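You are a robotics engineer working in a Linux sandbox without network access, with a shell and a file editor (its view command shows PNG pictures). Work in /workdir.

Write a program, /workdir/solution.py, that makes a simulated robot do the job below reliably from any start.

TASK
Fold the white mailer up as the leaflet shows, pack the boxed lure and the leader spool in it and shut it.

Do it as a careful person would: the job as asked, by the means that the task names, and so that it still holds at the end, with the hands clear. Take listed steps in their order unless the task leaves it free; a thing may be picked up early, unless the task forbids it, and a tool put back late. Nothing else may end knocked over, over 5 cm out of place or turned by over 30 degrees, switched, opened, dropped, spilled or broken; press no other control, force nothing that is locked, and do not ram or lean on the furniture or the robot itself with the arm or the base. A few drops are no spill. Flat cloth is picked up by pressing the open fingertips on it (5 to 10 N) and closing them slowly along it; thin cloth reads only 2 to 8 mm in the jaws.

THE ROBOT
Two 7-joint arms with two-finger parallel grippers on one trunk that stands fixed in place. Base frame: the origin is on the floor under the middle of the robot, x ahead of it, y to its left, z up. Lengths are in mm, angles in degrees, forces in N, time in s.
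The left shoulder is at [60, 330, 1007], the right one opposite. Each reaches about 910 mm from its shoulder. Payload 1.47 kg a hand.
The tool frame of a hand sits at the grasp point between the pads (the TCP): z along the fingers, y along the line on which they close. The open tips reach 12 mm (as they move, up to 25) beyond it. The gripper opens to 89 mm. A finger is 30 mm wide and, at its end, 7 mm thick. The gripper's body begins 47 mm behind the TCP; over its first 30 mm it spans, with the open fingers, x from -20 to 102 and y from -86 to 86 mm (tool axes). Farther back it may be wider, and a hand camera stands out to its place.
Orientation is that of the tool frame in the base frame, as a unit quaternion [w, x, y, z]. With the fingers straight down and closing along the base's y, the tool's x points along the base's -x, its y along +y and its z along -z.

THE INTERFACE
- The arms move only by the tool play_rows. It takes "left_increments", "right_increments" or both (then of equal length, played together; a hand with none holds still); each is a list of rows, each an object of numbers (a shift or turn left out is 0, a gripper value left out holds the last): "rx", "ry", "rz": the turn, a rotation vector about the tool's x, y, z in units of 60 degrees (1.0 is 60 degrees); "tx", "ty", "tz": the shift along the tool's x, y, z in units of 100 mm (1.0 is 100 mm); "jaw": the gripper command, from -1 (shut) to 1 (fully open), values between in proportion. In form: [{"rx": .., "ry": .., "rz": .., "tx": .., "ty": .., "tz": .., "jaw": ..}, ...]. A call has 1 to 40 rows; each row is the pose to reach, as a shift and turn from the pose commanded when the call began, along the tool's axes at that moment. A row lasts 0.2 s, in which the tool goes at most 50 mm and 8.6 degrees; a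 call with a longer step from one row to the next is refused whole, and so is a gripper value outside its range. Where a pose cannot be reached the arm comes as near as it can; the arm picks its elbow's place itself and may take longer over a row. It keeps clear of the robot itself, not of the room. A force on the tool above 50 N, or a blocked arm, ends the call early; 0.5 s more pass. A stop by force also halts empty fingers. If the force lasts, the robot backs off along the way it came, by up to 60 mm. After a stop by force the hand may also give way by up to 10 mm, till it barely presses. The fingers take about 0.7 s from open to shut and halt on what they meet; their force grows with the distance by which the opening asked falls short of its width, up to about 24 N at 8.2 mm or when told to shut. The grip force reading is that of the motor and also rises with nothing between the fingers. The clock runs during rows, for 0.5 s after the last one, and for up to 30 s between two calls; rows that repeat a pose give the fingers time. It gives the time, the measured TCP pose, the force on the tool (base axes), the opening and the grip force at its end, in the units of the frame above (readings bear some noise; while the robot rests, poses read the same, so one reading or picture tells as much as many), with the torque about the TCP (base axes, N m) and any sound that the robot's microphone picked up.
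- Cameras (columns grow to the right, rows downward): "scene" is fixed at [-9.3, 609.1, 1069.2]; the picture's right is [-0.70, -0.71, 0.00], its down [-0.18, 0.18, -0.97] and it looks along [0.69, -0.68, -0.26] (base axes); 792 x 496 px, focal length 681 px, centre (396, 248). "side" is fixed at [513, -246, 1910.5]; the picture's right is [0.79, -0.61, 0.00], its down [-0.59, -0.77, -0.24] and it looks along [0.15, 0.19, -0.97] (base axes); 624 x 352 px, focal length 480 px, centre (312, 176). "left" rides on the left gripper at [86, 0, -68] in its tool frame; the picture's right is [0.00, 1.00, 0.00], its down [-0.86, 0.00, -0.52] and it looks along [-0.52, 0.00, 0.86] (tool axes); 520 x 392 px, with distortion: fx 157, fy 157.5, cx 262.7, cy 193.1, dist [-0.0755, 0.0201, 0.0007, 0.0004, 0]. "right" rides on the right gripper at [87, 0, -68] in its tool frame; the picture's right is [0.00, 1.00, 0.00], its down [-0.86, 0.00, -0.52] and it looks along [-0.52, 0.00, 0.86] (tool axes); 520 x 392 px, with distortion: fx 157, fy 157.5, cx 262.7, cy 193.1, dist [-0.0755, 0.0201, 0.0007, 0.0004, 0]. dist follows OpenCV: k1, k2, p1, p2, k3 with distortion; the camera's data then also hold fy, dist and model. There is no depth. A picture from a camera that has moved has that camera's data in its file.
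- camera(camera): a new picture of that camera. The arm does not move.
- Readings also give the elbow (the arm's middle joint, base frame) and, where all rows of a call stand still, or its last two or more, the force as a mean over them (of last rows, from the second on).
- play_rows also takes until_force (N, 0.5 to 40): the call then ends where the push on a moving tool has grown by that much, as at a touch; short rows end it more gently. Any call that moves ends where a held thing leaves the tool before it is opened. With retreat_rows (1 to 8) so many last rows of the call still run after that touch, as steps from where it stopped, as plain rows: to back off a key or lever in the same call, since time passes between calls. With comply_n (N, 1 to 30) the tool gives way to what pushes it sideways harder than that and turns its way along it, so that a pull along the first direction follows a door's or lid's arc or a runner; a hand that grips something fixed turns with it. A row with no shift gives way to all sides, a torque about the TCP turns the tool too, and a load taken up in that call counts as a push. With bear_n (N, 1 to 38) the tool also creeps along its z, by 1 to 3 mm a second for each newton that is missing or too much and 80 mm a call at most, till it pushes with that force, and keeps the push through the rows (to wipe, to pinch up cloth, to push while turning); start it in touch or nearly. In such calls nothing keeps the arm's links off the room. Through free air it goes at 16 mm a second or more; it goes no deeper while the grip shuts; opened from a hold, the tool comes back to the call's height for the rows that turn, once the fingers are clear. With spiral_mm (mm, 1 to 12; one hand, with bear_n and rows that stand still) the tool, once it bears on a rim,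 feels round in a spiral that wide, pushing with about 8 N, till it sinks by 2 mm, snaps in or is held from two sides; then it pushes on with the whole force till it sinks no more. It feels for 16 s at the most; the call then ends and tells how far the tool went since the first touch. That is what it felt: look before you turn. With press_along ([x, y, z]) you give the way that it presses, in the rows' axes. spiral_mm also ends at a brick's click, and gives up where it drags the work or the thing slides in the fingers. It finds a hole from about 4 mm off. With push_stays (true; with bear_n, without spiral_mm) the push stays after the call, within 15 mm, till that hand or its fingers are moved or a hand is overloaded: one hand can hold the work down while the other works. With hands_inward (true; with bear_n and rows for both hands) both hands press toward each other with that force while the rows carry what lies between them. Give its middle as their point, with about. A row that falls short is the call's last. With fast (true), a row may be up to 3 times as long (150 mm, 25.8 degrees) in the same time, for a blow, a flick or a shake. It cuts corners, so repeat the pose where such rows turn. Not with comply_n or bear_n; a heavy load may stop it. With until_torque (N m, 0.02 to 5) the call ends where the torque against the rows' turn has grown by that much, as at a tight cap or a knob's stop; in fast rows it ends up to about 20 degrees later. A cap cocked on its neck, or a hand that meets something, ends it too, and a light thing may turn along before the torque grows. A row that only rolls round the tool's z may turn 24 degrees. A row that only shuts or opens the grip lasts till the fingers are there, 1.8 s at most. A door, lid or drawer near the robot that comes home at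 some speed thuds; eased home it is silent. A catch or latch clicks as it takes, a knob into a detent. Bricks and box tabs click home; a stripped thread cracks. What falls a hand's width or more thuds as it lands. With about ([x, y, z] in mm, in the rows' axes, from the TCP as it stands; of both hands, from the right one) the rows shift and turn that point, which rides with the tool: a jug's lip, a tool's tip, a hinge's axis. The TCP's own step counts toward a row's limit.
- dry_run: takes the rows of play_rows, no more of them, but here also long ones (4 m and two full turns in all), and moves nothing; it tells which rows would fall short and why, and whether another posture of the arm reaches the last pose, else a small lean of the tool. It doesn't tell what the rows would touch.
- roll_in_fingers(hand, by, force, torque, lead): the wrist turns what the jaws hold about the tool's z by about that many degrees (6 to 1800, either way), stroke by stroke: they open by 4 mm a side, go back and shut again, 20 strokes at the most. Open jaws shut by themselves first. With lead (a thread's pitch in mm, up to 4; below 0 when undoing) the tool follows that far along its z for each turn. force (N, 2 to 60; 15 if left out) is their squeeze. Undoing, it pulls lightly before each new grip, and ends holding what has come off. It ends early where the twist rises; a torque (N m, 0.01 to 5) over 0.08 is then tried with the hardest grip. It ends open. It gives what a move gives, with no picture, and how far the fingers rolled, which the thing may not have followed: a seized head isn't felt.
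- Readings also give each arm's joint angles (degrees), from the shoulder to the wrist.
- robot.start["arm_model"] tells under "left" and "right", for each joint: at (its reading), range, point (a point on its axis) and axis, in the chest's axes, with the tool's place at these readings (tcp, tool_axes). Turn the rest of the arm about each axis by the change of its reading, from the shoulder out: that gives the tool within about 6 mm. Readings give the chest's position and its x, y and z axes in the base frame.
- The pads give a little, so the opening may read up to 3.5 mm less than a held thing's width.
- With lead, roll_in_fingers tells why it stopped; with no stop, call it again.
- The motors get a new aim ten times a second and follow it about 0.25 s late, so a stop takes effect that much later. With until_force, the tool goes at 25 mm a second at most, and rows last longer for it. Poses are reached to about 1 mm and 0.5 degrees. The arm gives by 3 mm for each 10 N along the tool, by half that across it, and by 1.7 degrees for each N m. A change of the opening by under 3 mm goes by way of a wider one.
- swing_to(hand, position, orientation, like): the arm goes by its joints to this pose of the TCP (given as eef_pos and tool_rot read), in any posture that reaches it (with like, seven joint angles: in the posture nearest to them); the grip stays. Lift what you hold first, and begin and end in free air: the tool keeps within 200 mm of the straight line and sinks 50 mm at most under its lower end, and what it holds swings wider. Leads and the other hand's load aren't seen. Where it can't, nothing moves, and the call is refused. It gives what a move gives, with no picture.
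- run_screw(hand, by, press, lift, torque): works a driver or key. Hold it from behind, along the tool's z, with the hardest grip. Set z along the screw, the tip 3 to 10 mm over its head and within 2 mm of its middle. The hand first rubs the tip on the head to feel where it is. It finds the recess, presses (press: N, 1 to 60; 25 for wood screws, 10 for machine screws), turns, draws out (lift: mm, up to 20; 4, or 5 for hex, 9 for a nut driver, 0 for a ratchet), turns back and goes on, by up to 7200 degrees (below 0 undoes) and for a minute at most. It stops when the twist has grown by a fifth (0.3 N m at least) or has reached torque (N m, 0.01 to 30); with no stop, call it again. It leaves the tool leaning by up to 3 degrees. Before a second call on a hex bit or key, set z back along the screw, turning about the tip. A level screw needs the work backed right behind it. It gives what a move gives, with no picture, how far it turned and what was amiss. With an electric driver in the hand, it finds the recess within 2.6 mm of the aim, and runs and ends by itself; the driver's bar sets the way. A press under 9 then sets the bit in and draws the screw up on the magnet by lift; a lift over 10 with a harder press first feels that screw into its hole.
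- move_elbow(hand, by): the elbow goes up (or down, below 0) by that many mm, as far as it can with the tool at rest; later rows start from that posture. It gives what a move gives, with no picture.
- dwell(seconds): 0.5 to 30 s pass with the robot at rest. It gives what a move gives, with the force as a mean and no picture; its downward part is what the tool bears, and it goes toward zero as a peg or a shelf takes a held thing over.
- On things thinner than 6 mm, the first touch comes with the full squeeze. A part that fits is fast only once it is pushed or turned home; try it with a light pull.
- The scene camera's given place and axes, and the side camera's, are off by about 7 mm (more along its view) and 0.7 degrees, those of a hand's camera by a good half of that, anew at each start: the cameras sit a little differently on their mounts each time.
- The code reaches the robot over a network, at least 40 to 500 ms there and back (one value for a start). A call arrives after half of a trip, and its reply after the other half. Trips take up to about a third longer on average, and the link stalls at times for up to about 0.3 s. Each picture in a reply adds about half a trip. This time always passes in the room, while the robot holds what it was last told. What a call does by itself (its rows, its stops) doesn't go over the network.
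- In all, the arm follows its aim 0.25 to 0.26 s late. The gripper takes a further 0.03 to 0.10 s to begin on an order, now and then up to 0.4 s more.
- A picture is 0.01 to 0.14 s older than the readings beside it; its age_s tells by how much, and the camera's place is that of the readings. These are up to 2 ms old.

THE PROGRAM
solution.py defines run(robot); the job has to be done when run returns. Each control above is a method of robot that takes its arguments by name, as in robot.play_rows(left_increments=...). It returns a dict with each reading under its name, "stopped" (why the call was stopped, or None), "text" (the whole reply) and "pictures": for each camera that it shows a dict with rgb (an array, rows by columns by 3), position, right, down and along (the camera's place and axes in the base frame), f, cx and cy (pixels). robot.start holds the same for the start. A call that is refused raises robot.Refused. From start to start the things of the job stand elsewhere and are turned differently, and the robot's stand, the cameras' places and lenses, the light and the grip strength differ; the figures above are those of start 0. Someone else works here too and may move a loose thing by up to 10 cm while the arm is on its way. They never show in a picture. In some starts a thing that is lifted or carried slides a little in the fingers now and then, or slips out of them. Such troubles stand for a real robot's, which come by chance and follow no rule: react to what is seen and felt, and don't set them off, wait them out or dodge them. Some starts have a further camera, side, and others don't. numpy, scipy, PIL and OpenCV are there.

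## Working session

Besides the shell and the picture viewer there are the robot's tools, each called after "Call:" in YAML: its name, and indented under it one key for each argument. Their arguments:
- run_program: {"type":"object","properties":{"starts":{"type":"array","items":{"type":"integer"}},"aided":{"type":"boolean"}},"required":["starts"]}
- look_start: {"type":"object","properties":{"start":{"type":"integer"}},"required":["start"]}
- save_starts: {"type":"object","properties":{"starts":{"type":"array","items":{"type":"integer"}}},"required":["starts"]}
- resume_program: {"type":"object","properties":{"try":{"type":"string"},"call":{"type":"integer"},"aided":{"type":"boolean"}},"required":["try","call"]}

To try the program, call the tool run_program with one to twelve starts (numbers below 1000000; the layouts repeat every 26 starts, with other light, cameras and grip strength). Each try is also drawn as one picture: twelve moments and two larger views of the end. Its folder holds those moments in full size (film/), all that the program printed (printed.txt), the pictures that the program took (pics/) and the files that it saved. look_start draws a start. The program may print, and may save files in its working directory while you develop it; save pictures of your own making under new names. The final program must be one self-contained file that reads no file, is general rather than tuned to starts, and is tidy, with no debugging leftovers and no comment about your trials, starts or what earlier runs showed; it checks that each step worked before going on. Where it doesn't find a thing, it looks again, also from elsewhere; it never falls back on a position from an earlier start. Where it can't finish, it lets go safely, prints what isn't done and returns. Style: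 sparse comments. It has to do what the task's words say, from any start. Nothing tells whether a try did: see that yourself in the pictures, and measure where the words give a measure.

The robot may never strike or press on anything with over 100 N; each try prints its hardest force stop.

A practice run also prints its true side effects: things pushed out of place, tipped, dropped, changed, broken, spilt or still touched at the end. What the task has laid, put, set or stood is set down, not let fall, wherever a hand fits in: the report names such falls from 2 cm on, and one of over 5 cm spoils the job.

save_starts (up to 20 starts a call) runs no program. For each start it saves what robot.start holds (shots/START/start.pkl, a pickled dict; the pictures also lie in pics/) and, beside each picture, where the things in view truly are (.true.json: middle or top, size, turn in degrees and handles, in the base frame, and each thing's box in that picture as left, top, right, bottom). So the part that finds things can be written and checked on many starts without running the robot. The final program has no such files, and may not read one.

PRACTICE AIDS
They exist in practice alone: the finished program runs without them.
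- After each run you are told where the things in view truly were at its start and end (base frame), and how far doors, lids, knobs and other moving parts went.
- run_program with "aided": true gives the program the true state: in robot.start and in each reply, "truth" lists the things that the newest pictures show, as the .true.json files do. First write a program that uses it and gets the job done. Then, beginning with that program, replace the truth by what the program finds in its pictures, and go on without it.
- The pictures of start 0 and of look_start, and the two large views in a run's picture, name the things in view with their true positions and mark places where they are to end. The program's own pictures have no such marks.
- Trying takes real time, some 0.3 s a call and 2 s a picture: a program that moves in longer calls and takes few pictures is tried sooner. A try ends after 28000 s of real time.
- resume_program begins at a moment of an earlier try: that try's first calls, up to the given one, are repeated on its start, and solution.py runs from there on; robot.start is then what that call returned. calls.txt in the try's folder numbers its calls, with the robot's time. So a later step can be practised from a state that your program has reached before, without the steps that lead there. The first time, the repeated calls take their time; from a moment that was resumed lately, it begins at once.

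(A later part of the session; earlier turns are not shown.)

Call:
run_program:
  starts: [105,110,113,116,118,119,126,128]
  aided: true

```text
start 105: the program ran to its end; ended at 121 s after 55 calls; force stops 1, the hardest at 50 N; side effects: mailer lid is still touched; mailer right inner is still touched; picture: runs/053_start105/film.png
truly, at the start (base frame, mm): white mailer middle [579.0, -59.0, 741.0], turned -63.0 degrees; boxed lure middle [621.0, 326.0, 749.0], turned -151.0 degrees; white mailer inside top [583.0, -58.0, 743.0], turned -63.0 degrees; leader spool middle [573.0, -346.0, 748.0], turned -125.0 degrees; white mailer left inner wall middle [492.0, 111.0, 741.0], turned to 0.0 degrees (shut 90.0, open 0.0); white mailer left wall top middle [507.0, 81.0, 741.0], turned to 0.0 degrees (shut 90.0, open 0.0); white mailer left outer wall middle [523.0, 51.0, 741.0], turned to -0.0 degrees (shut 90.0, open 0.0); white mailer left front ear middle [448.0, 4.0, 741.0], turned to -0.0 degrees (shut 90.0, open 0.0); white mailer left back ear middle [605.0, 84.0, 741.0], turned to 0.0 degrees (shut 90.0, open 0.0); white mailer left lid wing middle [691.0, 115.0, 741.0], turned to 0.0 degrees (shut 90.0, open 0.0); white mailer front wall middle [500.0, -100.0, 741.0], turned to 0.0 degrees (shut 90.0, open 0.0); white mailer right front ear middle [554.0, -203.0, 741.0], turned to -0.0 degrees (shut 90.0, open 0.0); white mailer back wall middle [659.0, -19.0, 741.0], turned to -0.0 degrees (shut 90.0, open 0.0); white mailer lid middle [737.0, 22.0, 741.0], turned to -0.0 degrees (shut 90.0, open 0.0); white mailer right outer wall middle [636.0, -170.0, 741.0], turned to -0.0 degrees (shut 90.0, open 0.0); white mailer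 right wall top middle [651.0, -200.0, 741.0], turned to 0.0 degrees (shut 90.0, open 0.0)
truly, at the end (base frame, mm): white mailer middle [501.0, 17.0, 742.0], turned -88.0 degrees; boxed lure middle [621.0, 326.0, 749.0], turned -151.0 degrees; white mailer inside top [505.0, 17.0, 743.0], turned -88.0 degrees; leader spool middle [573.0, -346.0, 748.0], turned -125.0 degrees; white mailer right inner wall middle [507.0, -174.0, 742.0], turned to 0.1 degrees (shut 90.0, open 0.0); white mailer right wall top middle [506.0, -141.0, 742.0], turned to -0.2 degrees (shut 90.0, open 0.0); white mailer left lid wing middle [511.0, 122.0, 851.0], turned to 1.4 degrees (shut 90.0, open 0.0); white mailer right outer wall middle [505.0, -107.0, 742.0], turned to 0.0 degrees (shut 90.0, open 0.0); white mailer right back ear middle [553.0, -97.0, 769.0], turned to 0.1 degrees (shut 90.0, open 0.0); white mailer lid middle [515.0, 18.0, 851.0], turned to 4.4 degrees (shut 90.0, open 0.0); white mailer right front ear middle [437.0, -101.0, 769.0], turned to -1.1 degrees (shut 90.0, open 0.0); white mailer tuck flap middle [479.0, 17.0, 927.0], turned to 0.0 degrees (shut 90.0, open 0.0); white mailer right lid wing middle [517.0, -87.0, 852.0], turned to 0.0 degrees (shut 90.0, open 0.0); white mailer left back ear middle [547.0, 135.0, 769.0], turned to 0.0 degrees (shut 90.0, open 0.0); white mailer back wall middle [549.0, 19.0, 770.0], turned to 110.5 degrees (shut 90.0, open 0.0); white mailer left outer wall middle [498.0, 141.0, 742.0], turned to 0.2 degrees (shut 90.0, open 0.0)
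truly, parts that move: white mailer left inner wall turns from 90 (shut) to 0 (open) degrees: 0 at the start, 0 to 0 on the way, 0 at the end; white mailer left wall top turns from 90 (shut) to 0 (open) degrees: 0 at the start, 0 to 0.3 on the way, 0.3 at the end; white mailer left outer wall turns from 90 (shut) to 0 (open) degrees: -0 at the start, -0 to 0.3 on the way, 0.2 at the end; white mailer left front ear turns from 90 (shut) to 0 (open) degrees: -0 at the start, -14.6 to -0 on the way, -1.1 at the end; white mailer left back ear turns from 90 (shut) to 0 (open) degrees: 0 at the start, 0 to 0 on the way, 0 at the end; white mailer left lid wing turns from 90 (shut) to 0 (open) degrees: 0 at the start, -0.5 to 6.7 on the way, 1.4 at the end; white mailer front wall turns from 90 (shut) to 0 (open) degrees: 0 at the start, -0.1 to 142 on the way, 73.4 at the end; white mailer right front ear turns from 90 (shut) to 0 (open) degrees: -0 at the start, -14.6 to 0.1 on the way, -1.1 at the end

start 110: the program ran to its end; ended at 163 s after 79 calls; force stops 0; side effects: none; picture: runs/053_start110/film.png
truly, at the start (base frame, mm): white mailer middle [580.0, 48.0, 741.0], turned -107.0 degrees; boxed lure middle [741.0, 325.0, 749.0], turned -150.0 degrees; white mailer inside top [583.0, 46.0, 743.0], turned -107.0 degrees; leader spool middle [647.0, -311.0, 748.0], turned 83.0 degrees; white mailer right inner wall middle [522.0, -135.0, 741.0], turned to 0.0 degrees (shut 90.0, open 0.0); white mailer right wall top middle [532.0, -103.0, 741.0], turned to 0.0 degrees (shut 90.0, open 0.0); white mailer right front ear middle [461.0, -37.0, 741.0], turned to -0.0 degrees (shut 90.0, open 0.0); white mailer right outer wall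 middle [542.0, -71.0, 741.0], turned to -0.0 degrees (shut 90.0, open 0.0); white mailer right back ear middle [629.0, -90.0, 741.0], turned to 0.0 degrees (shut 90.0, open 0.0); white mailer front wall middle [494.0, 74.0, 741.0], turned to 0.0 degrees (shut 90.0, open 0.0); white mailer right lid wing middle [718.0, -106.0, 741.0], turned to 0.0 degrees (shut 90.0, open 0.0); white mailer back wall middle [665.0, 21.0, 741.0], turned to -0.0 degrees (shut 90.0, open 0.0)
truly, at the end (base frame, mm): white mailer middle [514.0, -107.0, 800.0], turned -150.0 degrees; boxed lure middle [741.0, 325.0, 749.0], turned -150.0 degrees; white mailer inside top [514.0, -106.0, 804.0], turned -150.0 degrees; leader spool middle [647.0, -311.0, 748.0], turned 83.0 degrees; white mailer tuck flap middle [419.0, 56.0, 818.0], turned to 0.4 degrees (shut 90.0, open 0.0); white mailer lid middle [460.0, -15.0, 836.0], turned to 1.9 degrees (shut 90.0, open 0.0); white mailer left lid wing middle [550.0, 39.0, 835.0], turned to 1.4 degrees (shut 90.0, open 0.0); white mailer right back ear middle [408.0, -143.0, 869.0], turned to -39.8 degrees (shut 90.0, open 0.0); white mailer right outer wall middle [407.0, -169.0, 800.0], turned to 1.4 degrees (shut 90.0, open 0.0); white mailer right wall top middle [377.0, -185.0, 800.0], turned to 0.1 degrees (shut 90.0, open 0.0); white mailer right lid wing middle [370.0, -67.0, 835.0], turned to 0.0 degrees (shut 90.0, open 0.0); white mailer right inner wall middle [348.0, -201.0, 800.0], turned to 0.4 degrees (shut 90.0, open 0.0); white mailer front wall middle [494.0, -72.0, 742.0], turned to 80.6 degrees (shut 90.0, open 0.0); white mailer back wall middle [504.0, -89.0, 853.0], turned to 109.4 degrees (shut 90.0, open 0.0); white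 mailer left front ear middle [595.0, -14.0, 742.0], turned to 0.3 degrees (shut 90.0, open 0.0); white mailer right front ear middle [395.0, -132.0, 742.0], turned to 0.3 degrees (shut 90.0, open 0.0)
truly, parts that move: white mailer right inner wall turns from 90 (shut) to 0 (open) degrees: 0 at the start, 0 to 0.9 on the way, 0.4 at the end; white mailer right wall top turns from 90 (shut) to 0 (open) degrees: 0 at the start, -0.8 to 0.3 on the way, 0.1 at the end; white mailer right front ear turns from 90 (shut) to 0 (open) degrees: -0 at the start, -15.2 to 0.3 on the way, 0.3 at the end; white mailer right outer wall turns from 90 (shut) to 0 (open) degrees: -0 at the start, -0 to 1.4 on the way, 1.4 at the end; white mailer right back ear turns from 90 (shut) to 0 (open) degrees: 0 at the start, -75.9 to 0.1 on the way, -39.8 at the end; white mailer front wall turns from 90 (shut) to 0 (open) degrees: 0 at the start, 0 to 142.2 on the way, 80.6 at the end; white mailer right lid wing turns from 90 (shut) to 0 (open) degrees: 0 at the start, 0 to 0 on the way, 0 at the end; white mailer back wall turns from 90 (shut) to 0 (open) degrees: -0 at the start, -0 to 161.7 on the way, 109.4 at the end

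start 113: the program ran to its end; ended at 389 s after 146 calls; force stops 0; side effects: mailer front is still touched; picture: runs/053_start113/film.png
truly, at the start (base frame, mm): white mailer middle [535.0, -35.0, 741.0], turned -82.0 degrees; boxed lure middle [816.0, 393.0, 749.0], turned 71.0 degrees; white mailer inside top [539.0, -34.0, 743.0], turned -82.0 degrees; leader spool middle [712.0, -311.0, 748.0], turned 57.0 degrees; white mailer right front ear middle [464.0, -162.0, 741.0], turned to -0.0 degrees (shut 90.0, open 0.0); white mailer right outer wall middle [553.0, -158.0, 741.0], turned to -0.0 degrees (shut 90.0, open 0.0); white mailer front wall middle [447.0, -47.0, 741.0], turned to 0.0 degrees (shut 90.0, open 0.0); white mailer right wall top middle [558.0, -191.0, 741.0], turned to 0.0 degrees (shut 90.0, open 0.0); white mailer right inner wall middle [562.0, -224.0, 741.0], turned to 0.0 degrees (shut 90.0, open 0.0); white mailer right back ear middle [639.0, -137.0, 741.0], turned to 0.0 degrees (shut 90.0, open 0.0); white mailer left front ear middle [432.0, 68.0, 741.0], turned to -0.0 degrees (shut 90.0, open 0.0); white mailer back wall middle [624.0, -22.0, 741.0], turned to -0.0 degrees (shut 90.0, open 0.0); white mailer left outer wall middle [518.0, 88.0, 741.0], turned to -0.0 degrees (shut 90.0, open 0.0); white mailer right lid wing middle [727.0, -113.0, 741.0], turned to 0.0 degrees (shut 90.0, open 0.0); white mailer left wall top middle [513.0, 122.0, 741.0], turned to 0.0 degrees (shut 90.0, open 0.0); white mailer left back ear middle [606.0, 93.0, 741.0], turned to 0.0 degrees (shut 90.0, open 0.0)
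truly, at the end (base frame, mm): white mailer middle [587.0, 9.0, 741.0], turned -89.0 degrees; boxed lure middle [816.0, 393.0, 749.0], turned 71.0 degrees; white mailer inside top [591.0, 9.0, 743.0], turned -89.0 degrees; leader spool middle [712.0, -311.0, 748.0], turned 57.0 degrees; white mailer right front ear middle [556.0, -81.0, 771.0], turned to 89.5 degrees (shut 90.0, open 0.0); white mailer front wall middle [528.0, 8.0, 772.0], turned to 89.8 degrees (shut 90.0, open 0.0); white mailer right wall top middle [588.0, -81.0, 803.0], turned to 80.4 degrees (shut 90.0, open 0.0); white mailer right inner wall middle [588.0, -77.0, 774.0], turned to 98.8 degrees (shut 90.0, open 0.0); white mailer right outer wall middle [589.0, -84.0, 772.0], turned to 89.6 degrees (shut 90.0, open 0.0); white mailer left lid wing middle [654.0, 115.0, 861.0], turned to 0.9 degrees (shut 90.0, open 0.0); white mailer right back ear middle [624.0, -81.0, 773.0], turned to 89.5 degrees (shut 90.0, open 0.0); white mailer left inner wall middle [586.0, 117.0, 807.0], turned to 72.4 degrees (shut 90.0, open 0.0); white mailer tuck flap middle [661.0, 10.0, 944.0], turned to 0.0 degrees (shut 90.0, open 0.0); white mailer left wall top middle [586.0, 144.0, 790.0], turned to 33.8 degrees (shut 90.0, open 0.0); white mailer lid middle [655.0, 10.0, 860.0], turned to 0.5 degrees (shut 90.0, open 0.0); white mailer back wall middle [649.0, 10.0, 772.0], turned to 85.5 degrees (shut 90.0, open 0.0)
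truly, parts that move: white mailer right front ear turns from 90 (shut) to 0 (open) degrees: -0 at the start, -16.2 to 152.7 on the way, 89.5 at the end; white mailer right outer wall turns from 90 (shut) to 0 (open) degrees: -0 at the start, -0.4 to 90.4 on the way, 89.6 at the end; white mailer front wall turns from 90 (shut) to 0 (open) degrees: 0 at the start, 0 to 142.4 on the way, 89.8 at the end; white mailer right wall top turns from 90 (shut) to 0 (open) degrees: 0 at the start, -0.7 to 89.7 on the way, 80.4 at the end; white mailer right inner wall turns from 90 (shut) to 0 (open) degrees: 0 at the start, 0 to 108.8 on the way, 98.8 at the end; white mailer right back ear turns from 90 (shut) to 0 (open) degrees: 0 at the start, -76.2 to 144 on the way, 89.5 at the end; white mailer left front ear turns from 90 (shut) to 0 (open) degrees: -0 at the start, -16.2 to 143.4 on the way, 86.4 at the end; white mailer back wall turns from 90 (shut) to 0 (open) degrees: -0 at the start, -0 to 161.8 on the way, 85.5 at the end

start 116: the program ran to its end; ended at 196 s after 92 calls; force stops 0; side effects: mailer front is still touched; picture: runs/053_start116/film.png
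truly, at the start (base frame, mm): white mailer middle [570.0, 113.0, 741.0], turned -86.0 degrees; boxed lure middle [769.0, 363.0, 749.0], turned 66.0 degrees; white mailer inside top [574.0, 113.0, 743.0], turned -86.0 degrees; leader spool middle [783.0, -180.0, 748.0], turned 110.0 degrees
truly, at the end (base frame, mm): white mailer middle [589.0, 22.0, 742.0], turned -90.0 degrees; boxed lure middle [769.0, 363.0, 749.0], turned 66.0 degrees; white mailer inside top [593.0, 22.0, 743.0], turned -90.0 degrees; leader spool middle [783.0, -180.0, 748.0], turned 110.0 degrees; white mailer front wall middle [530.0, 23.0, 773.0], turned to 89.3 degrees (shut 90.0, open 0.0); white mailer left front ear middle [530.0, 139.0, 772.0], turned to -2.5 degrees (shut 90.0, open 0.0); white mailer left outer wall middle [590.0, 146.0, 742.0], turned to 0.1 degrees (shut 90.0, open 0.0); white mailer back wall middle [650.0, 22.0, 772.0], turned to 87.0 degrees (shut 90.0, open 0.0); white mailer right lid wing middle [654.0, -83.0, 861.0], turned to 0.0 degrees (shut 90.0, open 0.0); white mailer left wall top middle [590.0, 180.0, 742.0], turned to 0.1 degrees (shut 90.0, open 0.0); white mailer right inner wall middle [588.0, -163.0, 761.0], turned to 26.9 degrees (shut 90.0, open 0.0); white mailer right front ear middle [555.0, -74.0, 772.0], turned to 76.3 degrees (shut 90.0, open 0.0); white mailer lid middle [655.0, 22.0, 860.0], turned to 0.8 degrees (shut 90.0, open 0.0); white mailer left back ear middle [667.0, 132.0, 770.0], turned to -37.9 degrees (shut 90.0, open 0.0); white mailer left lid wing middle [655.0, 126.0, 861.0], turned to 1.3 degrees (shut 90.0, open 0.0); white mailer right wall top middle [588.0, -136.0, 743.0], turned to 9.2 degrees (shut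 90.0, open 0.0)
truly, parts that move: white mailer left front ear turns from 90 (shut) to 0 (open) degrees: -0 at the start, -16.2 to -0 on the way, -2.5 at the end; white mailer left outer wall turns from 90 (shut) to 0 (open) degrees: -0 at the start, -0 to 0.1 on the way, 0.1 at the end; white mailer left wall top turns from 90 (shut) to 0 (open) degrees: 0 at the start, 0 to 0.1 on the way, 0.1 at the end; white mailer left inner wall turns from 90 (shut) to 0 (open) degrees: 0 at the start, 0 to 0 on the way, 0 at the end; white mailer front wall turns from 90 (shut) to 0 (open) degrees: 0 at the start, 0 to 142.5 on the way, 89.3 at the end; white mailer left back ear turns from 90 (shut) to 0 (open) degrees: 0 at the start, -74.1 to 0.1 on the way, -37.9 at the end; white mailer back wall turns from 90 (shut) to 0 (open) degrees: -0 at the start, -0 to 161.2 on the way, 87 at the end; white mailer right front ear turns from 90 (shut) to 0 (open) degrees: -0 at the start, -16.2 to 146.9 on the way, 76.3 at the end

start 118: the program ran to its end; ended at 678 s after 275 calls; force stops 0; side effects: none; picture: runs/053_start118/film.png
truly, at the start (base frame, mm): white mailer middle [561.0, -161.0, 741.0], turned -77.0 degrees; boxed lure middle [814.0, 281.0, 749.0], turned -65.0 degrees; white mailer inside top [565.0, -160.0, 743.0], turned -77.0 degrees; leader spool middle [720.0, -341.0, 748.0], turned -109.0 degrees
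truly, at the end (base frame, mm): white mailer middle [540.0, 12.0, 741.0], turned -90.0 degrees; boxed lure middle [574.0, 10.0, 752.0], turned -91.0 degrees; white mailer inside top [544.0, 12.0, 743.0], turned -90.0 degrees; leader spool middle [519.0, 13.0, 751.0], turned -69.0 degrees; white mailer left lid wing middle [537.0, 90.0, 818.0], turned to 101.8 degrees (shut 90.0, open 0.0); white mailer left wall top middle [540.0, 103.0, 803.0], turned to 82.3 degrees (shut 90.0, open 0.0); white mailer tuck flap middle [477.0, 12.0, 872.0], turned to 25.8 degrees (shut 90.0, open 0.0); white mailer lid middle [551.0, 12.0, 835.0], turned to 53.8 degrees (shut 90.0, open 0.0); white mailer left inner wall middle [540.0, 99.0, 773.0], turned to 96.9 degrees (shut 90.0, open 0.0); white mailer left outer wall middle [540.0, 106.0, 772.0], turned to 89.6 degrees (shut 90.0, open 0.0); white mailer front wall middle [481.0, 12.0, 772.0], turned to 89.8 degrees (shut 90.0, open 0.0); white mailer back wall middle [599.0, 12.0, 772.0], turned to 91.3 degrees (shut 90.0, open 0.0); white mailer right lid wing middle [538.0, -65.0, 818.0], turned to 101.9 degrees (shut 90.0, open 0.0); white mailer right wall top middle [540.0, -78.0, 803.0], turned to 79.9 degrees (shut 90.0, open 0.0); white mailer right inner wall middle [540.0, -74.0, 774.0], turned to 99.4 degrees (shut 90.0, open 0.0); white mailer right outer wall middle [540.0, -81.0, 772.0], turned to 89.6 degrees (shut 90.0, open 0.0)
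truly, parts that move: white mailer left inner wall turns from 90 (shut) to 0 (open) degrees: 0 at the start, 0 to 99.1 on the way, 96.9 at the end; white mailer left wall top turns from 90 (shut) to 0 (open) degrees: 0 at the start, 0 to 96.1 on the way, 82.3 at the end; white mailer left outer wall turns from 90 (shut) to 0 (open) degrees: -0 at the start, -0 to 90.4 on the way, 89.6 at the end; white mailer left back ear turns from 90 (shut) to 0 (open) degrees: 0 at the start, -76.3 to 145.9 on the way, 89.7 at the end; white mailer left front ear turns from 90 (shut) to 0 (open) degrees: -0 at the start, -16.3 to 143.6 on the way, 89.6 at the end; white mailer left lid wing turns from 90 (shut) to 0 (open) degrees: 0 at the start, 0 to 172 on the way, 101.8 at the end; white mailer front wall turns from 90 (shut) to 0 (open) degrees: 0 at the start, 0 to 142.5 on the way, 89.8 at the end; white mailer right front ear turns from 90 (shut) to 0 (open) degrees: -0 at the start, -16.3 to 149.4 on the way, 89.5 at the end

start 119: the program ran to its end; ended at 219 s after 93 calls; force stops 0; side effects: mailer front is still touched; picture: runs/053_start119/film.png
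truly, at the start (base frame, mm): white mailer middle [608.0, 117.0, 741.0], turned -75.0 degrees; boxed lure middle [673.0, 495.0, 749.0], turned -123.0 degrees; white mailer inside top [611.0, 118.0, 743.0], turned -75.0 degrees; leader spool middle [739.0, -189.0, 748.0], turned 8.0 degrees; white mailer left inner wall middle [558.0, 301.0, 741.0], turned to 0.0 degrees (shut 90.0, open 0.0); white mailer left wall top middle [566.0, 269.0, 741.0], turned to 0.0 degrees (shut 90.0, open 0.0); white mailer left front ear middle [492.0, 206.0, 741.0], turned to -0.0 degrees (shut 90.0, open 0.0); white mailer left outer wall middle [575.0, 237.0, 741.0], turned to -0.0 degrees (shut 90.0, open 0.0); white mailer left back ear middle [662.0, 252.0, 741.0], turned to 0.0 degrees (shut 90.0, open 0.0); white mailer front wall middle [522.0, 94.0, 741.0], turned to 0.0 degrees (shut 90.0, open 0.0); white mailer left lid wing middle [752.0, 265.0, 741.0], turned to 0.0 degrees (shut 90.0, open 0.0)
truly, at the end (base frame, mm): white mailer middle [588.0, 14.0, 741.0], turned -89.0 degrees; boxed lure middle [673.0, 495.0, 749.0], turned -123.0 degrees; white mailer inside top [592.0, 14.0, 743.0], turned -89.0 degrees; leader spool middle [739.0, -189.0, 748.0], turned 8.0 degrees; white mailer front wall middle [528.0, 13.0, 772.0], turned to 89.7 degrees (shut 90.0, open 0.0); white mailer left front ear middle [525.0, 129.0, 771.0], turned to -3.6 degrees (shut 90.0, open 0.0); white mailer left outer wall middle [585.0, 138.0, 742.0], turned to 0.1 degrees (shut 90.0, open 0.0); white mailer right lid wing middle [651.0, -89.0, 861.0], turned to 0.0 degrees (shut 90.0, open 0.0); white mailer back wall middle [647.0, 15.0, 772.0], turned to 88.6 degrees (shut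 90.0, open 0.0); white mailer right inner wall middle [591.0, -168.0, 765.0], turned to 35.9 degrees (shut 90.0, open 0.0); white mailer left wall top middle [585.0, 172.0, 742.0], turned to 0.2 degrees (shut 90.0, open 0.0); white mailer right front ear middle [556.0, -80.0, 771.0], turned to 81.1 degrees (shut 90.0, open 0.0); white mailer lid middle [649.0, 15.0, 860.0], turned to 0.8 degrees (shut 90.0, open 0.0); white mailer left lid wing middle [647.0, 120.0, 861.0], turned to 0.6 degrees (shut 90.0, open 0.0); white mailer left back ear middle [663.0, 125.0, 770.0], turned to -41.2 degrees (shut 90.0, open 0.0); white mailer right wall top middle [590.0, -144.0, 743.0], turned to 9.6 degrees (shut 90.0, open 0.0)
truly, parts that move: white mailer left inner wall turns from 90 (shut) to 0 (open) degrees: 0 at the start, 0 to 0 on the way, 0 at the end; white mailer left wall top turns from 90 (shut) to 0 (open) degrees: 0 at the start, 0 to 0.2 on the way, 0.2 at the end; white mailer left front ear turns from 90 (shut) to 0 (open) degrees: -0 at the start, -16.8 to 0.1 on the way, -3.6 at the end; white mailer left outer wall turns from 90 (shut) to 0 (open) degrees: -0 at the start, -0 to 0.2 on the way, 0.1 at the end; white mailer left back ear turns from 90 (shut) to 0 (open) degrees: 0 at the start, -76.6 to 0.1 on the way, -41.2 at the end; white mailer front wall turns from 90 (shut) to 0 (open) degrees: 0 at the start, 0 to 142.8 on the way, 89.7 at the end; white mailer left lid wing turns from 90 (shut) to 0 (open) degrees: 0 at the start, 0 to 8.7 on the way, 0.6 at the end; white mailer back wall turns from 90 (shut) to 0 (open) degrees: -0 at the start, -0 to 161.9 on the way, 88.6 at the end

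start 126: the program ran to its end; ended at 206 s after 87 calls; force stops 0; side effects: mailer front is still touched; picture: runs/053_start126/film.png
truly, at the start (base frame, mm): white mailer middle [579.0, 60.0, 741.0], turned -95.0 degrees; boxed lure middle [778.0, 314.0, 749.0], turned -4.0 degrees; white mailer inside top [582.0, 59.0, 743.0], turned -95.0 degrees; leader spool middle [721.0, -222.0, 748.0], turned 112.0 degrees; white mailer right inner wall middle [563.0, -131.0, 741.0], turned to 0.0 degrees (shut 90.0, open 0.0); white mailer right wall top middle [566.0, -98.0, 741.0], turned to 0.0 degrees (shut 90.0, open 0.0); white mailer right back ear middle [657.0, -63.0, 741.0], turned to 0.0 degrees (shut 90.0, open 0.0); white mailer right outer wall middle [568.0, -64.0, 741.0], turned to -0.0 degrees (shut 90.0, open 0.0); white mailer right lid wing middle [748.0, -59.0, 741.0], turned to 0.0 degrees (shut 90.0, open 0.0); white mailer right front ear middle [481.0, -49.0, 741.0], turned to -0.0 degrees (shut 90.0, open 0.0); white mailer back wall middle [668.0, 52.0, 741.0], turned to -0.0 degrees (shut 90.0, open 0.0); white mailer lid middle [755.0, 45.0, 741.0], turned to -0.0 degrees (shut 90.0, open 0.0); white mailer front wall middle [490.0, 67.0, 741.0], turned to 0.0 degrees (shut 90.0, open 0.0); white mailer tuck flap middle [839.0, 38.0, 741.0], turned to -0.0 degrees (shut 90.0, open 0.0); white mailer left back ear middle [676.0, 168.0, 741.0], turned to 0.0 degrees (shut 90.0, open 0.0); white mailer left lid wing middle [765.0, 149.0, 741.0], turned to 0.0 degrees (shut 90.0, open 0.0)
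truly, at the end (base frame, mm): white mailer middle [590.0, 11.0, 741.0], turned -90.0 degrees; boxed lure middle [778.0, 314.0, 749.0], turned -4.0 degrees; white mailer inside top [594.0, 11.0, 743.0], turned -90.0 degrees; leader spool middle [721.0, -222.0, 748.0], turned 112.0 degrees; white mailer left front ear middle [529.0, 127.0, 771.0], turned to -3.0 degrees (shut 90.0, open 0.0); white mailer front wall middle [530.0, 11.0, 772.0], turned to 89.4 degrees (shut 90.0, open 0.0); white mailer left outer wall middle [590.0, 135.0, 742.0], turned to 0.1 degrees (shut 90.0, open 0.0); white mailer left wall top middle [590.0, 169.0, 742.0], turned to 0.0 degrees (shut 90.0, open 0.0); white mailer right lid wing middle [655.0, -93.0, 861.0], turned to 0.0 degrees (shut 90.0, open 0.0); white mailer right inner wall middle [590.0, -171.0, 764.0], turned to 35.2 degrees (shut 90.0, open 0.0); white mailer back wall middle [651.0, 11.0, 772.0], turned to 86.4 degrees (shut 90.0, open 0.0); white mailer left inner wall middle [590.0, 203.0, 742.0], turned to -0.0 degrees (shut 90.0, open 0.0); white mailer left back ear middle [667.0, 121.0, 770.0], turned to -39.9 degrees (shut 90.0, open 0.0); white mailer left lid wing middle [655.0, 116.0, 861.0], turned to 1.3 degrees (shut 90.0, open 0.0); white mailer right front ear middle [556.0, -85.0, 771.0], turned to 75.6 degrees (shut 90.0, open 0.0); white mailer right wall top middle [590.0, -146.0, 743.0], turned to 8.5 degrees (shut 90.0, open 0.0)
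truly, parts that move: white mailer right inner wall turns from 90 (shut) to 0 (open) degrees: 0 at the start, 0 to 67.9 on the way, 35.2 at the end; white mailer right wall top turns from 90 (shut) to 0 (open) degrees: 0 at the start, -0.7 to 21.4 on the way, 8.5 at the end; white mailer right back ear turns from 90 (shut) to 0 (open) degrees: 0 at the start, -75.6 to 145.5 on the way, 76.1 at the end; white mailer right outer wall turns from 90 (shut) to 0 (open) degrees: -0 at the start, -0.2 to 3.5 on the way, 0.5 at the end; white mailer right lid wing turns from 90 (shut) to 0 (open) degrees: 0 at the start, 0 to 0 on the way, 0 at the end; white mailer right front ear turns from 90 (shut) to 0 (open) degrees: -0 at the start, -16.7 to 144.4 on the way, 75.6 at the end; white mailer back wall turns from 90 (shut) to 0 (open) degrees: -0 at the start, -0 to 161.6 on the way, 86.4 at the end; white mailer lid turns from 90 (shut) to 0 (open) degrees: -0 at the start, -3.7 to 10.7 on the way, 1.1 at the end

start 128: the program ran to its end; ended at 697 s after 266 calls; force stops 0; side effects: none; picture: runs/053_start128/film.png
truly, at the start (base frame, mm): white mailer middle [595.0, 76.0, 741.0], turned -110.0 degrees; boxed lure middle [843.0, 330.0, 749.0], turned -83.0 degrees; white mailer inside top [599.0, 75.0, 743.0], turned -110.0 degrees; leader spool middle [661.0, -278.0, 748.0], turned 81.0 degrees; white mailer right inner wall middle [529.0, -103.0, 741.0], turned to 0.0 degrees (shut 90.0, open 0.0); white mailer right wall top middle [541.0, -72.0, 741.0], turned to 0.0 degrees (shut 90.0, open 0.0); white mailer right front ear middle [472.0, -3.0, 741.0], turned to -0.0 degrees (shut 90.0, open 0.0); white mailer right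 outer wall middle [552.0, -40.0, 741.0], turned to -0.0 degrees (shut 90.0, open 0.0); white mailer right back ear middle [638.0, -63.0, 741.0], turned to 0.0 degrees (shut 90.0, open 0.0); white mailer front wall middle [511.0, 107.0, 741.0], turned to 0.0 degrees (shut 90.0, open 0.0); white mailer left front ear middle [552.0, 215.0, 741.0], turned to -0.0 degrees (shut 90.0, open 0.0); white mailer right lid wing middle [726.0, -83.0, 741.0], turned to 0.0 degrees (shut 90.0, open 0.0); white mailer back wall middle [679.0, 45.0, 741.0], turned to -0.0 degrees (shut 90.0, open 0.0); white mailer left outer wall middle [637.0, 192.0, 741.0], turned to -0.0 degrees (shut 90.0, open 0.0); white mailer left wall top middle [649.0, 224.0, 741.0], turned to 0.0 degrees (shut 90.0, open 0.0); white mailer left inner wall middle [661.0, 256.0, 741.0], turned to 0.0 degrees (shut 90.0, open 0.0)
truly, at the end (base frame, mm): white mailer middle [534.0, 11.0, 741.0], turned -90.0 degrees; boxed lure middle [563.0, 12.0, 752.0], turned -90.0 degrees; white mailer inside top [538.0, 11.0, 743.0], turned -90.0 degrees; leader spool middle [512.0, 13.0, 751.0], turned 120.0 degrees; white mailer left lid wing middle [531.0, 88.0, 818.0], turned to 102.9 degrees (shut 90.0, open 0.0); white mailer left wall top middle [533.0, 101.0, 803.0], turned to 80.1 degrees (shut 90.0, open 0.0); white mailer lid middle [544.0, 11.0, 835.0], turned to 53.8 degrees (shut 90.0, open 0.0); white mailer left inner wall middle [533.0, 98.0, 774.0], turned to 99.1 degrees (shut 90.0, open 0.0); white mailer left outer wall middle [533.0, 105.0, 772.0], turned to 89.9 degrees (shut 90.0, open 0.0); white mailer tuck flap middle [471.0, 11.0, 872.0], turned to 27.3 degrees (shut 90.0, open 0.0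); white mailer back wall middle [592.0, 12.0, 772.0], turned to 91.3 degrees (shut 90.0, open 0.0); white mailer front wall middle [474.0, 11.0, 772.0], turned to 89.5 degrees (shut 90.0, open 0.0); white mailer right lid wing middle [531.0, -66.0, 818.0], turned to 102.9 degrees (shut 90.0, open 0.0); white mailer right wall top middle [534.0, -79.0, 803.0], turned to 80.2 degrees (shut 90.0, open 0.0); white mailer right inner wall middle [534.0, -75.0, 774.0], turned to 99.0 degrees (shut 90.0, open 0.0); white mailer right outer wall middle [534.0, -82.0, 772.0], turned to 89.6 degrees (shut 90.0, open 0.0)
truly, parts that move: white mailer right inner wall turns from 90 (shut) to 0 (open) degrees: 0 at the start, 0 to 108.9 on the way, 99 at the end; white mailer right wall top turns from 90 (shut) to 0 (open) degrees: 0 at the start, -0.7 to 92.9 on the way, 80.2 at the end; white mailer right front ear turns from 90 (shut) to 0 (open) degrees: -0 at the start, -12.8 to 148.1 on the way, 89.5 at the end; white mailer right outer wall turns from 90 (shut) to 0 (open) degrees: -0 at the start, -0.4 to 90.4 on the way, 89.6 at the end; white mailer right back ear turns from 90 (shut) to 0 (open) degrees: 0 at the start, -75.6 to 139.7 on the way, 89.5 at the end; white mailer front wall turns from 90 (shut) to 0 (open) degrees: 0 at the start, 0 to 141 on the way, 89.5 at the end; white mailer left front ear turns from 90 (shut) to 0 (open) degrees: -0 at the start, -12.8 to 145.4 on the way, 89.8 at the end; white mailer right lid wing turns from 90 (shut) to 0 (open) degrees: 0 at the start, 0 to 172 on the way, 102.9 at the end
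```

```bash
W=170 /workdir/lg 16 105; W=170 /workdir/lg 22 110; W=170 /workdir/lg 22 113; for s in 116 119 126; do W=170 /workdir/lg 10 $s; done
```

```text
== runs/053_start105
   err [ 0.2 -0.5 -0.3]
[15] squared:
   err [-2.2  0.1 -0.7]
[32] hold: rF[-2.9 -2.1 18.2] w52
[34] F up: lF[-3.4  2.1 -2.5] w0 F=35 B=3 M[511, 17, 745, -2, 3]
[35] F flip: lF[-6.4  3.   9.2] w0 lfe=-15 F=142 rfe=-15 B=0 M[511, 17, 741, -2, 0]
[36] F rel: lfe=-1 F=74 rfe=-1
   err [ 1.1 -1.8 -0.3]
[41] B push: lF[ 4.9  1.3 -0.1] w71
[42] B twist: lF[ 3.9  0.8 -0.2] w70 B=4 L=3 M[509, 17, 741, -1, 0]
[43] B up: lF[ 2.1 -0.2  0.5] w70 lw=7 B=58 L=12
[44] B rel: lw=1 B=22 L=0
   err [0.1 1.4 0. ]
[53] hold: rF[-4.   0.6 24.4] w74
  [55] STOP stopped in row 22 (right hand): the force on the tool passed its limit at 50 N (the readings are from after th
FAILED stopped in row 22 (right hand): the force on the tool passed its limit at 50 N (the readings are from after the stop); the commanded pose is now the measured one
== runs/053_start110
[34] F up: lF[-2.3  0.9 -3.1] w0 F=37 B=3 M[513, 14, 744, -3, 3]
[35] F flip: lF[-6.3  1.4  9.3] w0 rfe=-15 F=142 B=0 lfe=-15 M[513, 15, 741, -4, 0]
[36] F rel: rfe=-2 F=74 lfe=-2
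   err [-0.4  0.1 -0.3]
[41] B push: lF[ 5.2  1.7 -0.2] w71
[42] B twist: lF[ 3.1  1.3 -0.1] w70 B=4 L=3
[43] B up: lF[1.3 1.2 0. ] w70 B=57 L=11 lw=7 M[511, 14, 741, -3, 0]
[44] B rel: B=22 L=0 lw=1
   err [-1.6  0.1 -0.6]
[53] hold: rF[-3.3 -0.5 24.4] w73 M[509, 14, 742, -3, 0]
[55] B flip: lF[ 3.6  3.  13.6] w0 rbe=-8 B=141 lbe=-8
[56] B flip: lF[ 4.2  4.1 21.4] w0 rbe=-31 B=150 lbe=-31
[57] B flip: lF[ 1.6  2.8 21.4] w0 rbe=-76 F=60 B=162 lbe=-76 L=-4
[58] B rel: rbe=-40 B=97 lbe=-40 L=0
   err [ 1.1 -0.5 -0. ]
[66] pinch F: lF[-0.2  0.3  0.2] w0 F=80 lfe=0 L=2 M[547, -111, 800, -32, 80]
   err [-1.2 -0.   0.1]
   err [-1.5 -1.7  0.7]
[74] right back ear 45: rF[ 0.3 -0.   0.1] w0 rfe=0 B=111 M[539, -113, 800, -39, 80]
[75] right back ear: rF[0.1 0.3 0.1] w0 B=109 M[514, -107, 800, -59, 81]
[76] ear rel:
FAILED right back ear=-39.8
== runs/053_start113
[124] side twist: lF[0.3 4.5 1.8] w47 lo=5 lt=21 li=16 M[588, 10, 741, 0, 0]
[125] side walk: lF[-0.6  8.7 12.8] w48 lo=-0 lt=25 li=39
[126] side pinch: lF[-1.2  1.8  4.1] w3 lt=16 li=65 M[590, 9, 741, 0, 0]
[127] side lift: lF[-2.1  8.1  6. ] w4 rF[ 1.4 -4.1  6.3] w3 lfe=85 lo=47 lt=14 lbe=82 li=22
[129] side rel: lfe=79 lo=21 lbe=77 li=39 M[588, 11, 741, 0, 0]
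   err [-0.3  2.3 -0. ]
[132] side 90: lF[-3.1  3.7 19.2] w51 rF[ 0.  -3.8  6.8] w3 lfe=89 lo=83 lbe=88 M[589, 8, 741, 0, 0]
  [133] STOP stopped in row 6 (left hand): the held thing left the tool; the commanded pose is now the measured one
[134] roll 45: lF[-0.3  0.6  1.1] w50 rF[-0.4 -2.2  6.2] w3 lt=17 li=49
[135] roll 70: lF[0.1 0.6 0.7] w53 rF[-0.2 -1.6  5.6] w3 lo=88 lt=21 li=59 M[588, 10, 741, 1, 0]
[136] roll 82: lF[-0.4  0.3  1.2] w58 rF[-0.5 -1.4  5.5] w3 lo=90 lt=23 li=66
[137] roll 110: lF[0.5 0.2 1.4] w52 rF[-0.3 -1.1  5.4] w3 lt=30 li=85
[138] roll 155: lF[ 0.2 -1.   0.5] w31 rF[-0.3 -0.8  5.4] w3 lt=27 li=129
  [139] STOP stopped in row 14 (left hand): the held thing left the tool; the commanded pose is now the measured one
[140] clamp: lF[-0.6 -3.6 -0.9] w10 rF[-0.1  4.8  5.5] w3 tip[-6.1 90.1  7.4] lt=59 li=120 M[587, 13, 742, 1, 0]
[141] clamp: lF[-3.1 -1.7  8.3] w10 rF[0.8 5.1 5.3] w3 tip[-5.2 90.4  6.2]
[142] clamp: lF[-7.4  0.4 18.5] w10 rF[1.  5.1 4.9] w3 tip[-5.7 89.7  5.8] lt=61 li=119
[143] free: lF[-0.4 -0.   0.4] w30 rF[-0.1  1.8  6.7] w2 lfe=87 lo=53 lt=34 lbe=83 li=74 M[587, 10, 742, 1, 0]
[144] seat: lF[-4.2  0.4 11.9] w0 rF[-0.3  1.1  6.2] w2 tip[-4.6 93.1 63.7] lo=49 lt=36 lbe=85 li=84
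[145] side rel: lt=34 li=72
   err [ 0.2 -2.1 -0.1]
FAILED side
== runs/053_start116
[79] right front ear: rF[ 0.4 -0.9  0.1] w0 rfe=147
[80] ear rel: rfe=76
   err [ 0.8  0.5 -0.3]
[83] side push: rF[ 0.1 -6.3  2.3] w46
[84] side twist: rF[-0.2 -4.7  1.8] w46 ro=4 ri=16 rt=21 M[591, 14, 741, 0, 0]
[85] side walk: rF[-1.8 -8.7 12.8] w47 ro=-0 ri=45 rt=18 M[592, 16, 742, 1, 0]
[86] side pinch: rF[  2.  -15.   20.9] w0 F=92 ri=54 rt=1 M[594, 35, 742, 5, 0]
[87] side lift: rF[ 0.2  0.5 -0.2] w0 lF[-0.1 -0.3 -0.3] w3 F=89 ri=27 rt=9 M[589, 22, 742, 0, 0]
[89] side rel:
FAILED right outer=0.2
== runs/053_start119
[80] ear rel: rfe=81
   err [-0.   0.  -0.1]
[83] side push: rF[-0.4 -6.   2.9] w47
[84] side twist: rF[-0.7 -5.   2.2] w47 ro=4 ri=15 rt=22 M[589, 14, 741, 1, 0]
[85] side walk: rF[-2.5 -9.6 13.6] w48 ro=-0 ri=37 rt=26 M[589, 16, 742, 2, 0]
[86] side pinch: rF[ -4.9 -14.7  30.3] w0 F=92 ri=65 rt=-1 M[592, 27, 742, 6, 0]
  [87] STOP stopped in row 9 (right hand): the held thing left the tool; the commanded pose is now the measured one
[88] side lift: rF[ 0.  -0.   0.2] w0 lF[-0.4 -1.1  3.7] w3 F=90 ri=36 rt=10 M[588, 14, 741, 1, 0]
[90] side rel:
FAILED right outer=0.4
== runs/053_start126
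[74] ear rel: rfe=76
   err [ 1.8 -0.1 -0.1]
[77] side push: rF[-0.2 -6.2  2.4] w48
[78] side twist: rF[ 1.6 -4.5  1.7] w47 ri=17 rt=21 ro=4 M[588, 12, 741, 0, 0]
[79] side walk: rF[-2.2 -8.5 13.1] w48 ri=46 rt=18 ro=-0
[80] side pinch: rF[ -6.6 -14.5  32.2] w0 ri=68 rt=-0 M[595, 23, 742, 3, 0]
  [81] STOP stopped in row 8 (right hand): the held thing left the tool; the commanded pose is now the measured one
[82] side lift: rF[ 0.1  0.1 -0.1] w0 lF[0.5 3.1 8.9] w4 ri=35 rt=8 M[590, 12, 741, 0, 0]
[84] side rel:
FAILED right outer=0.5
```

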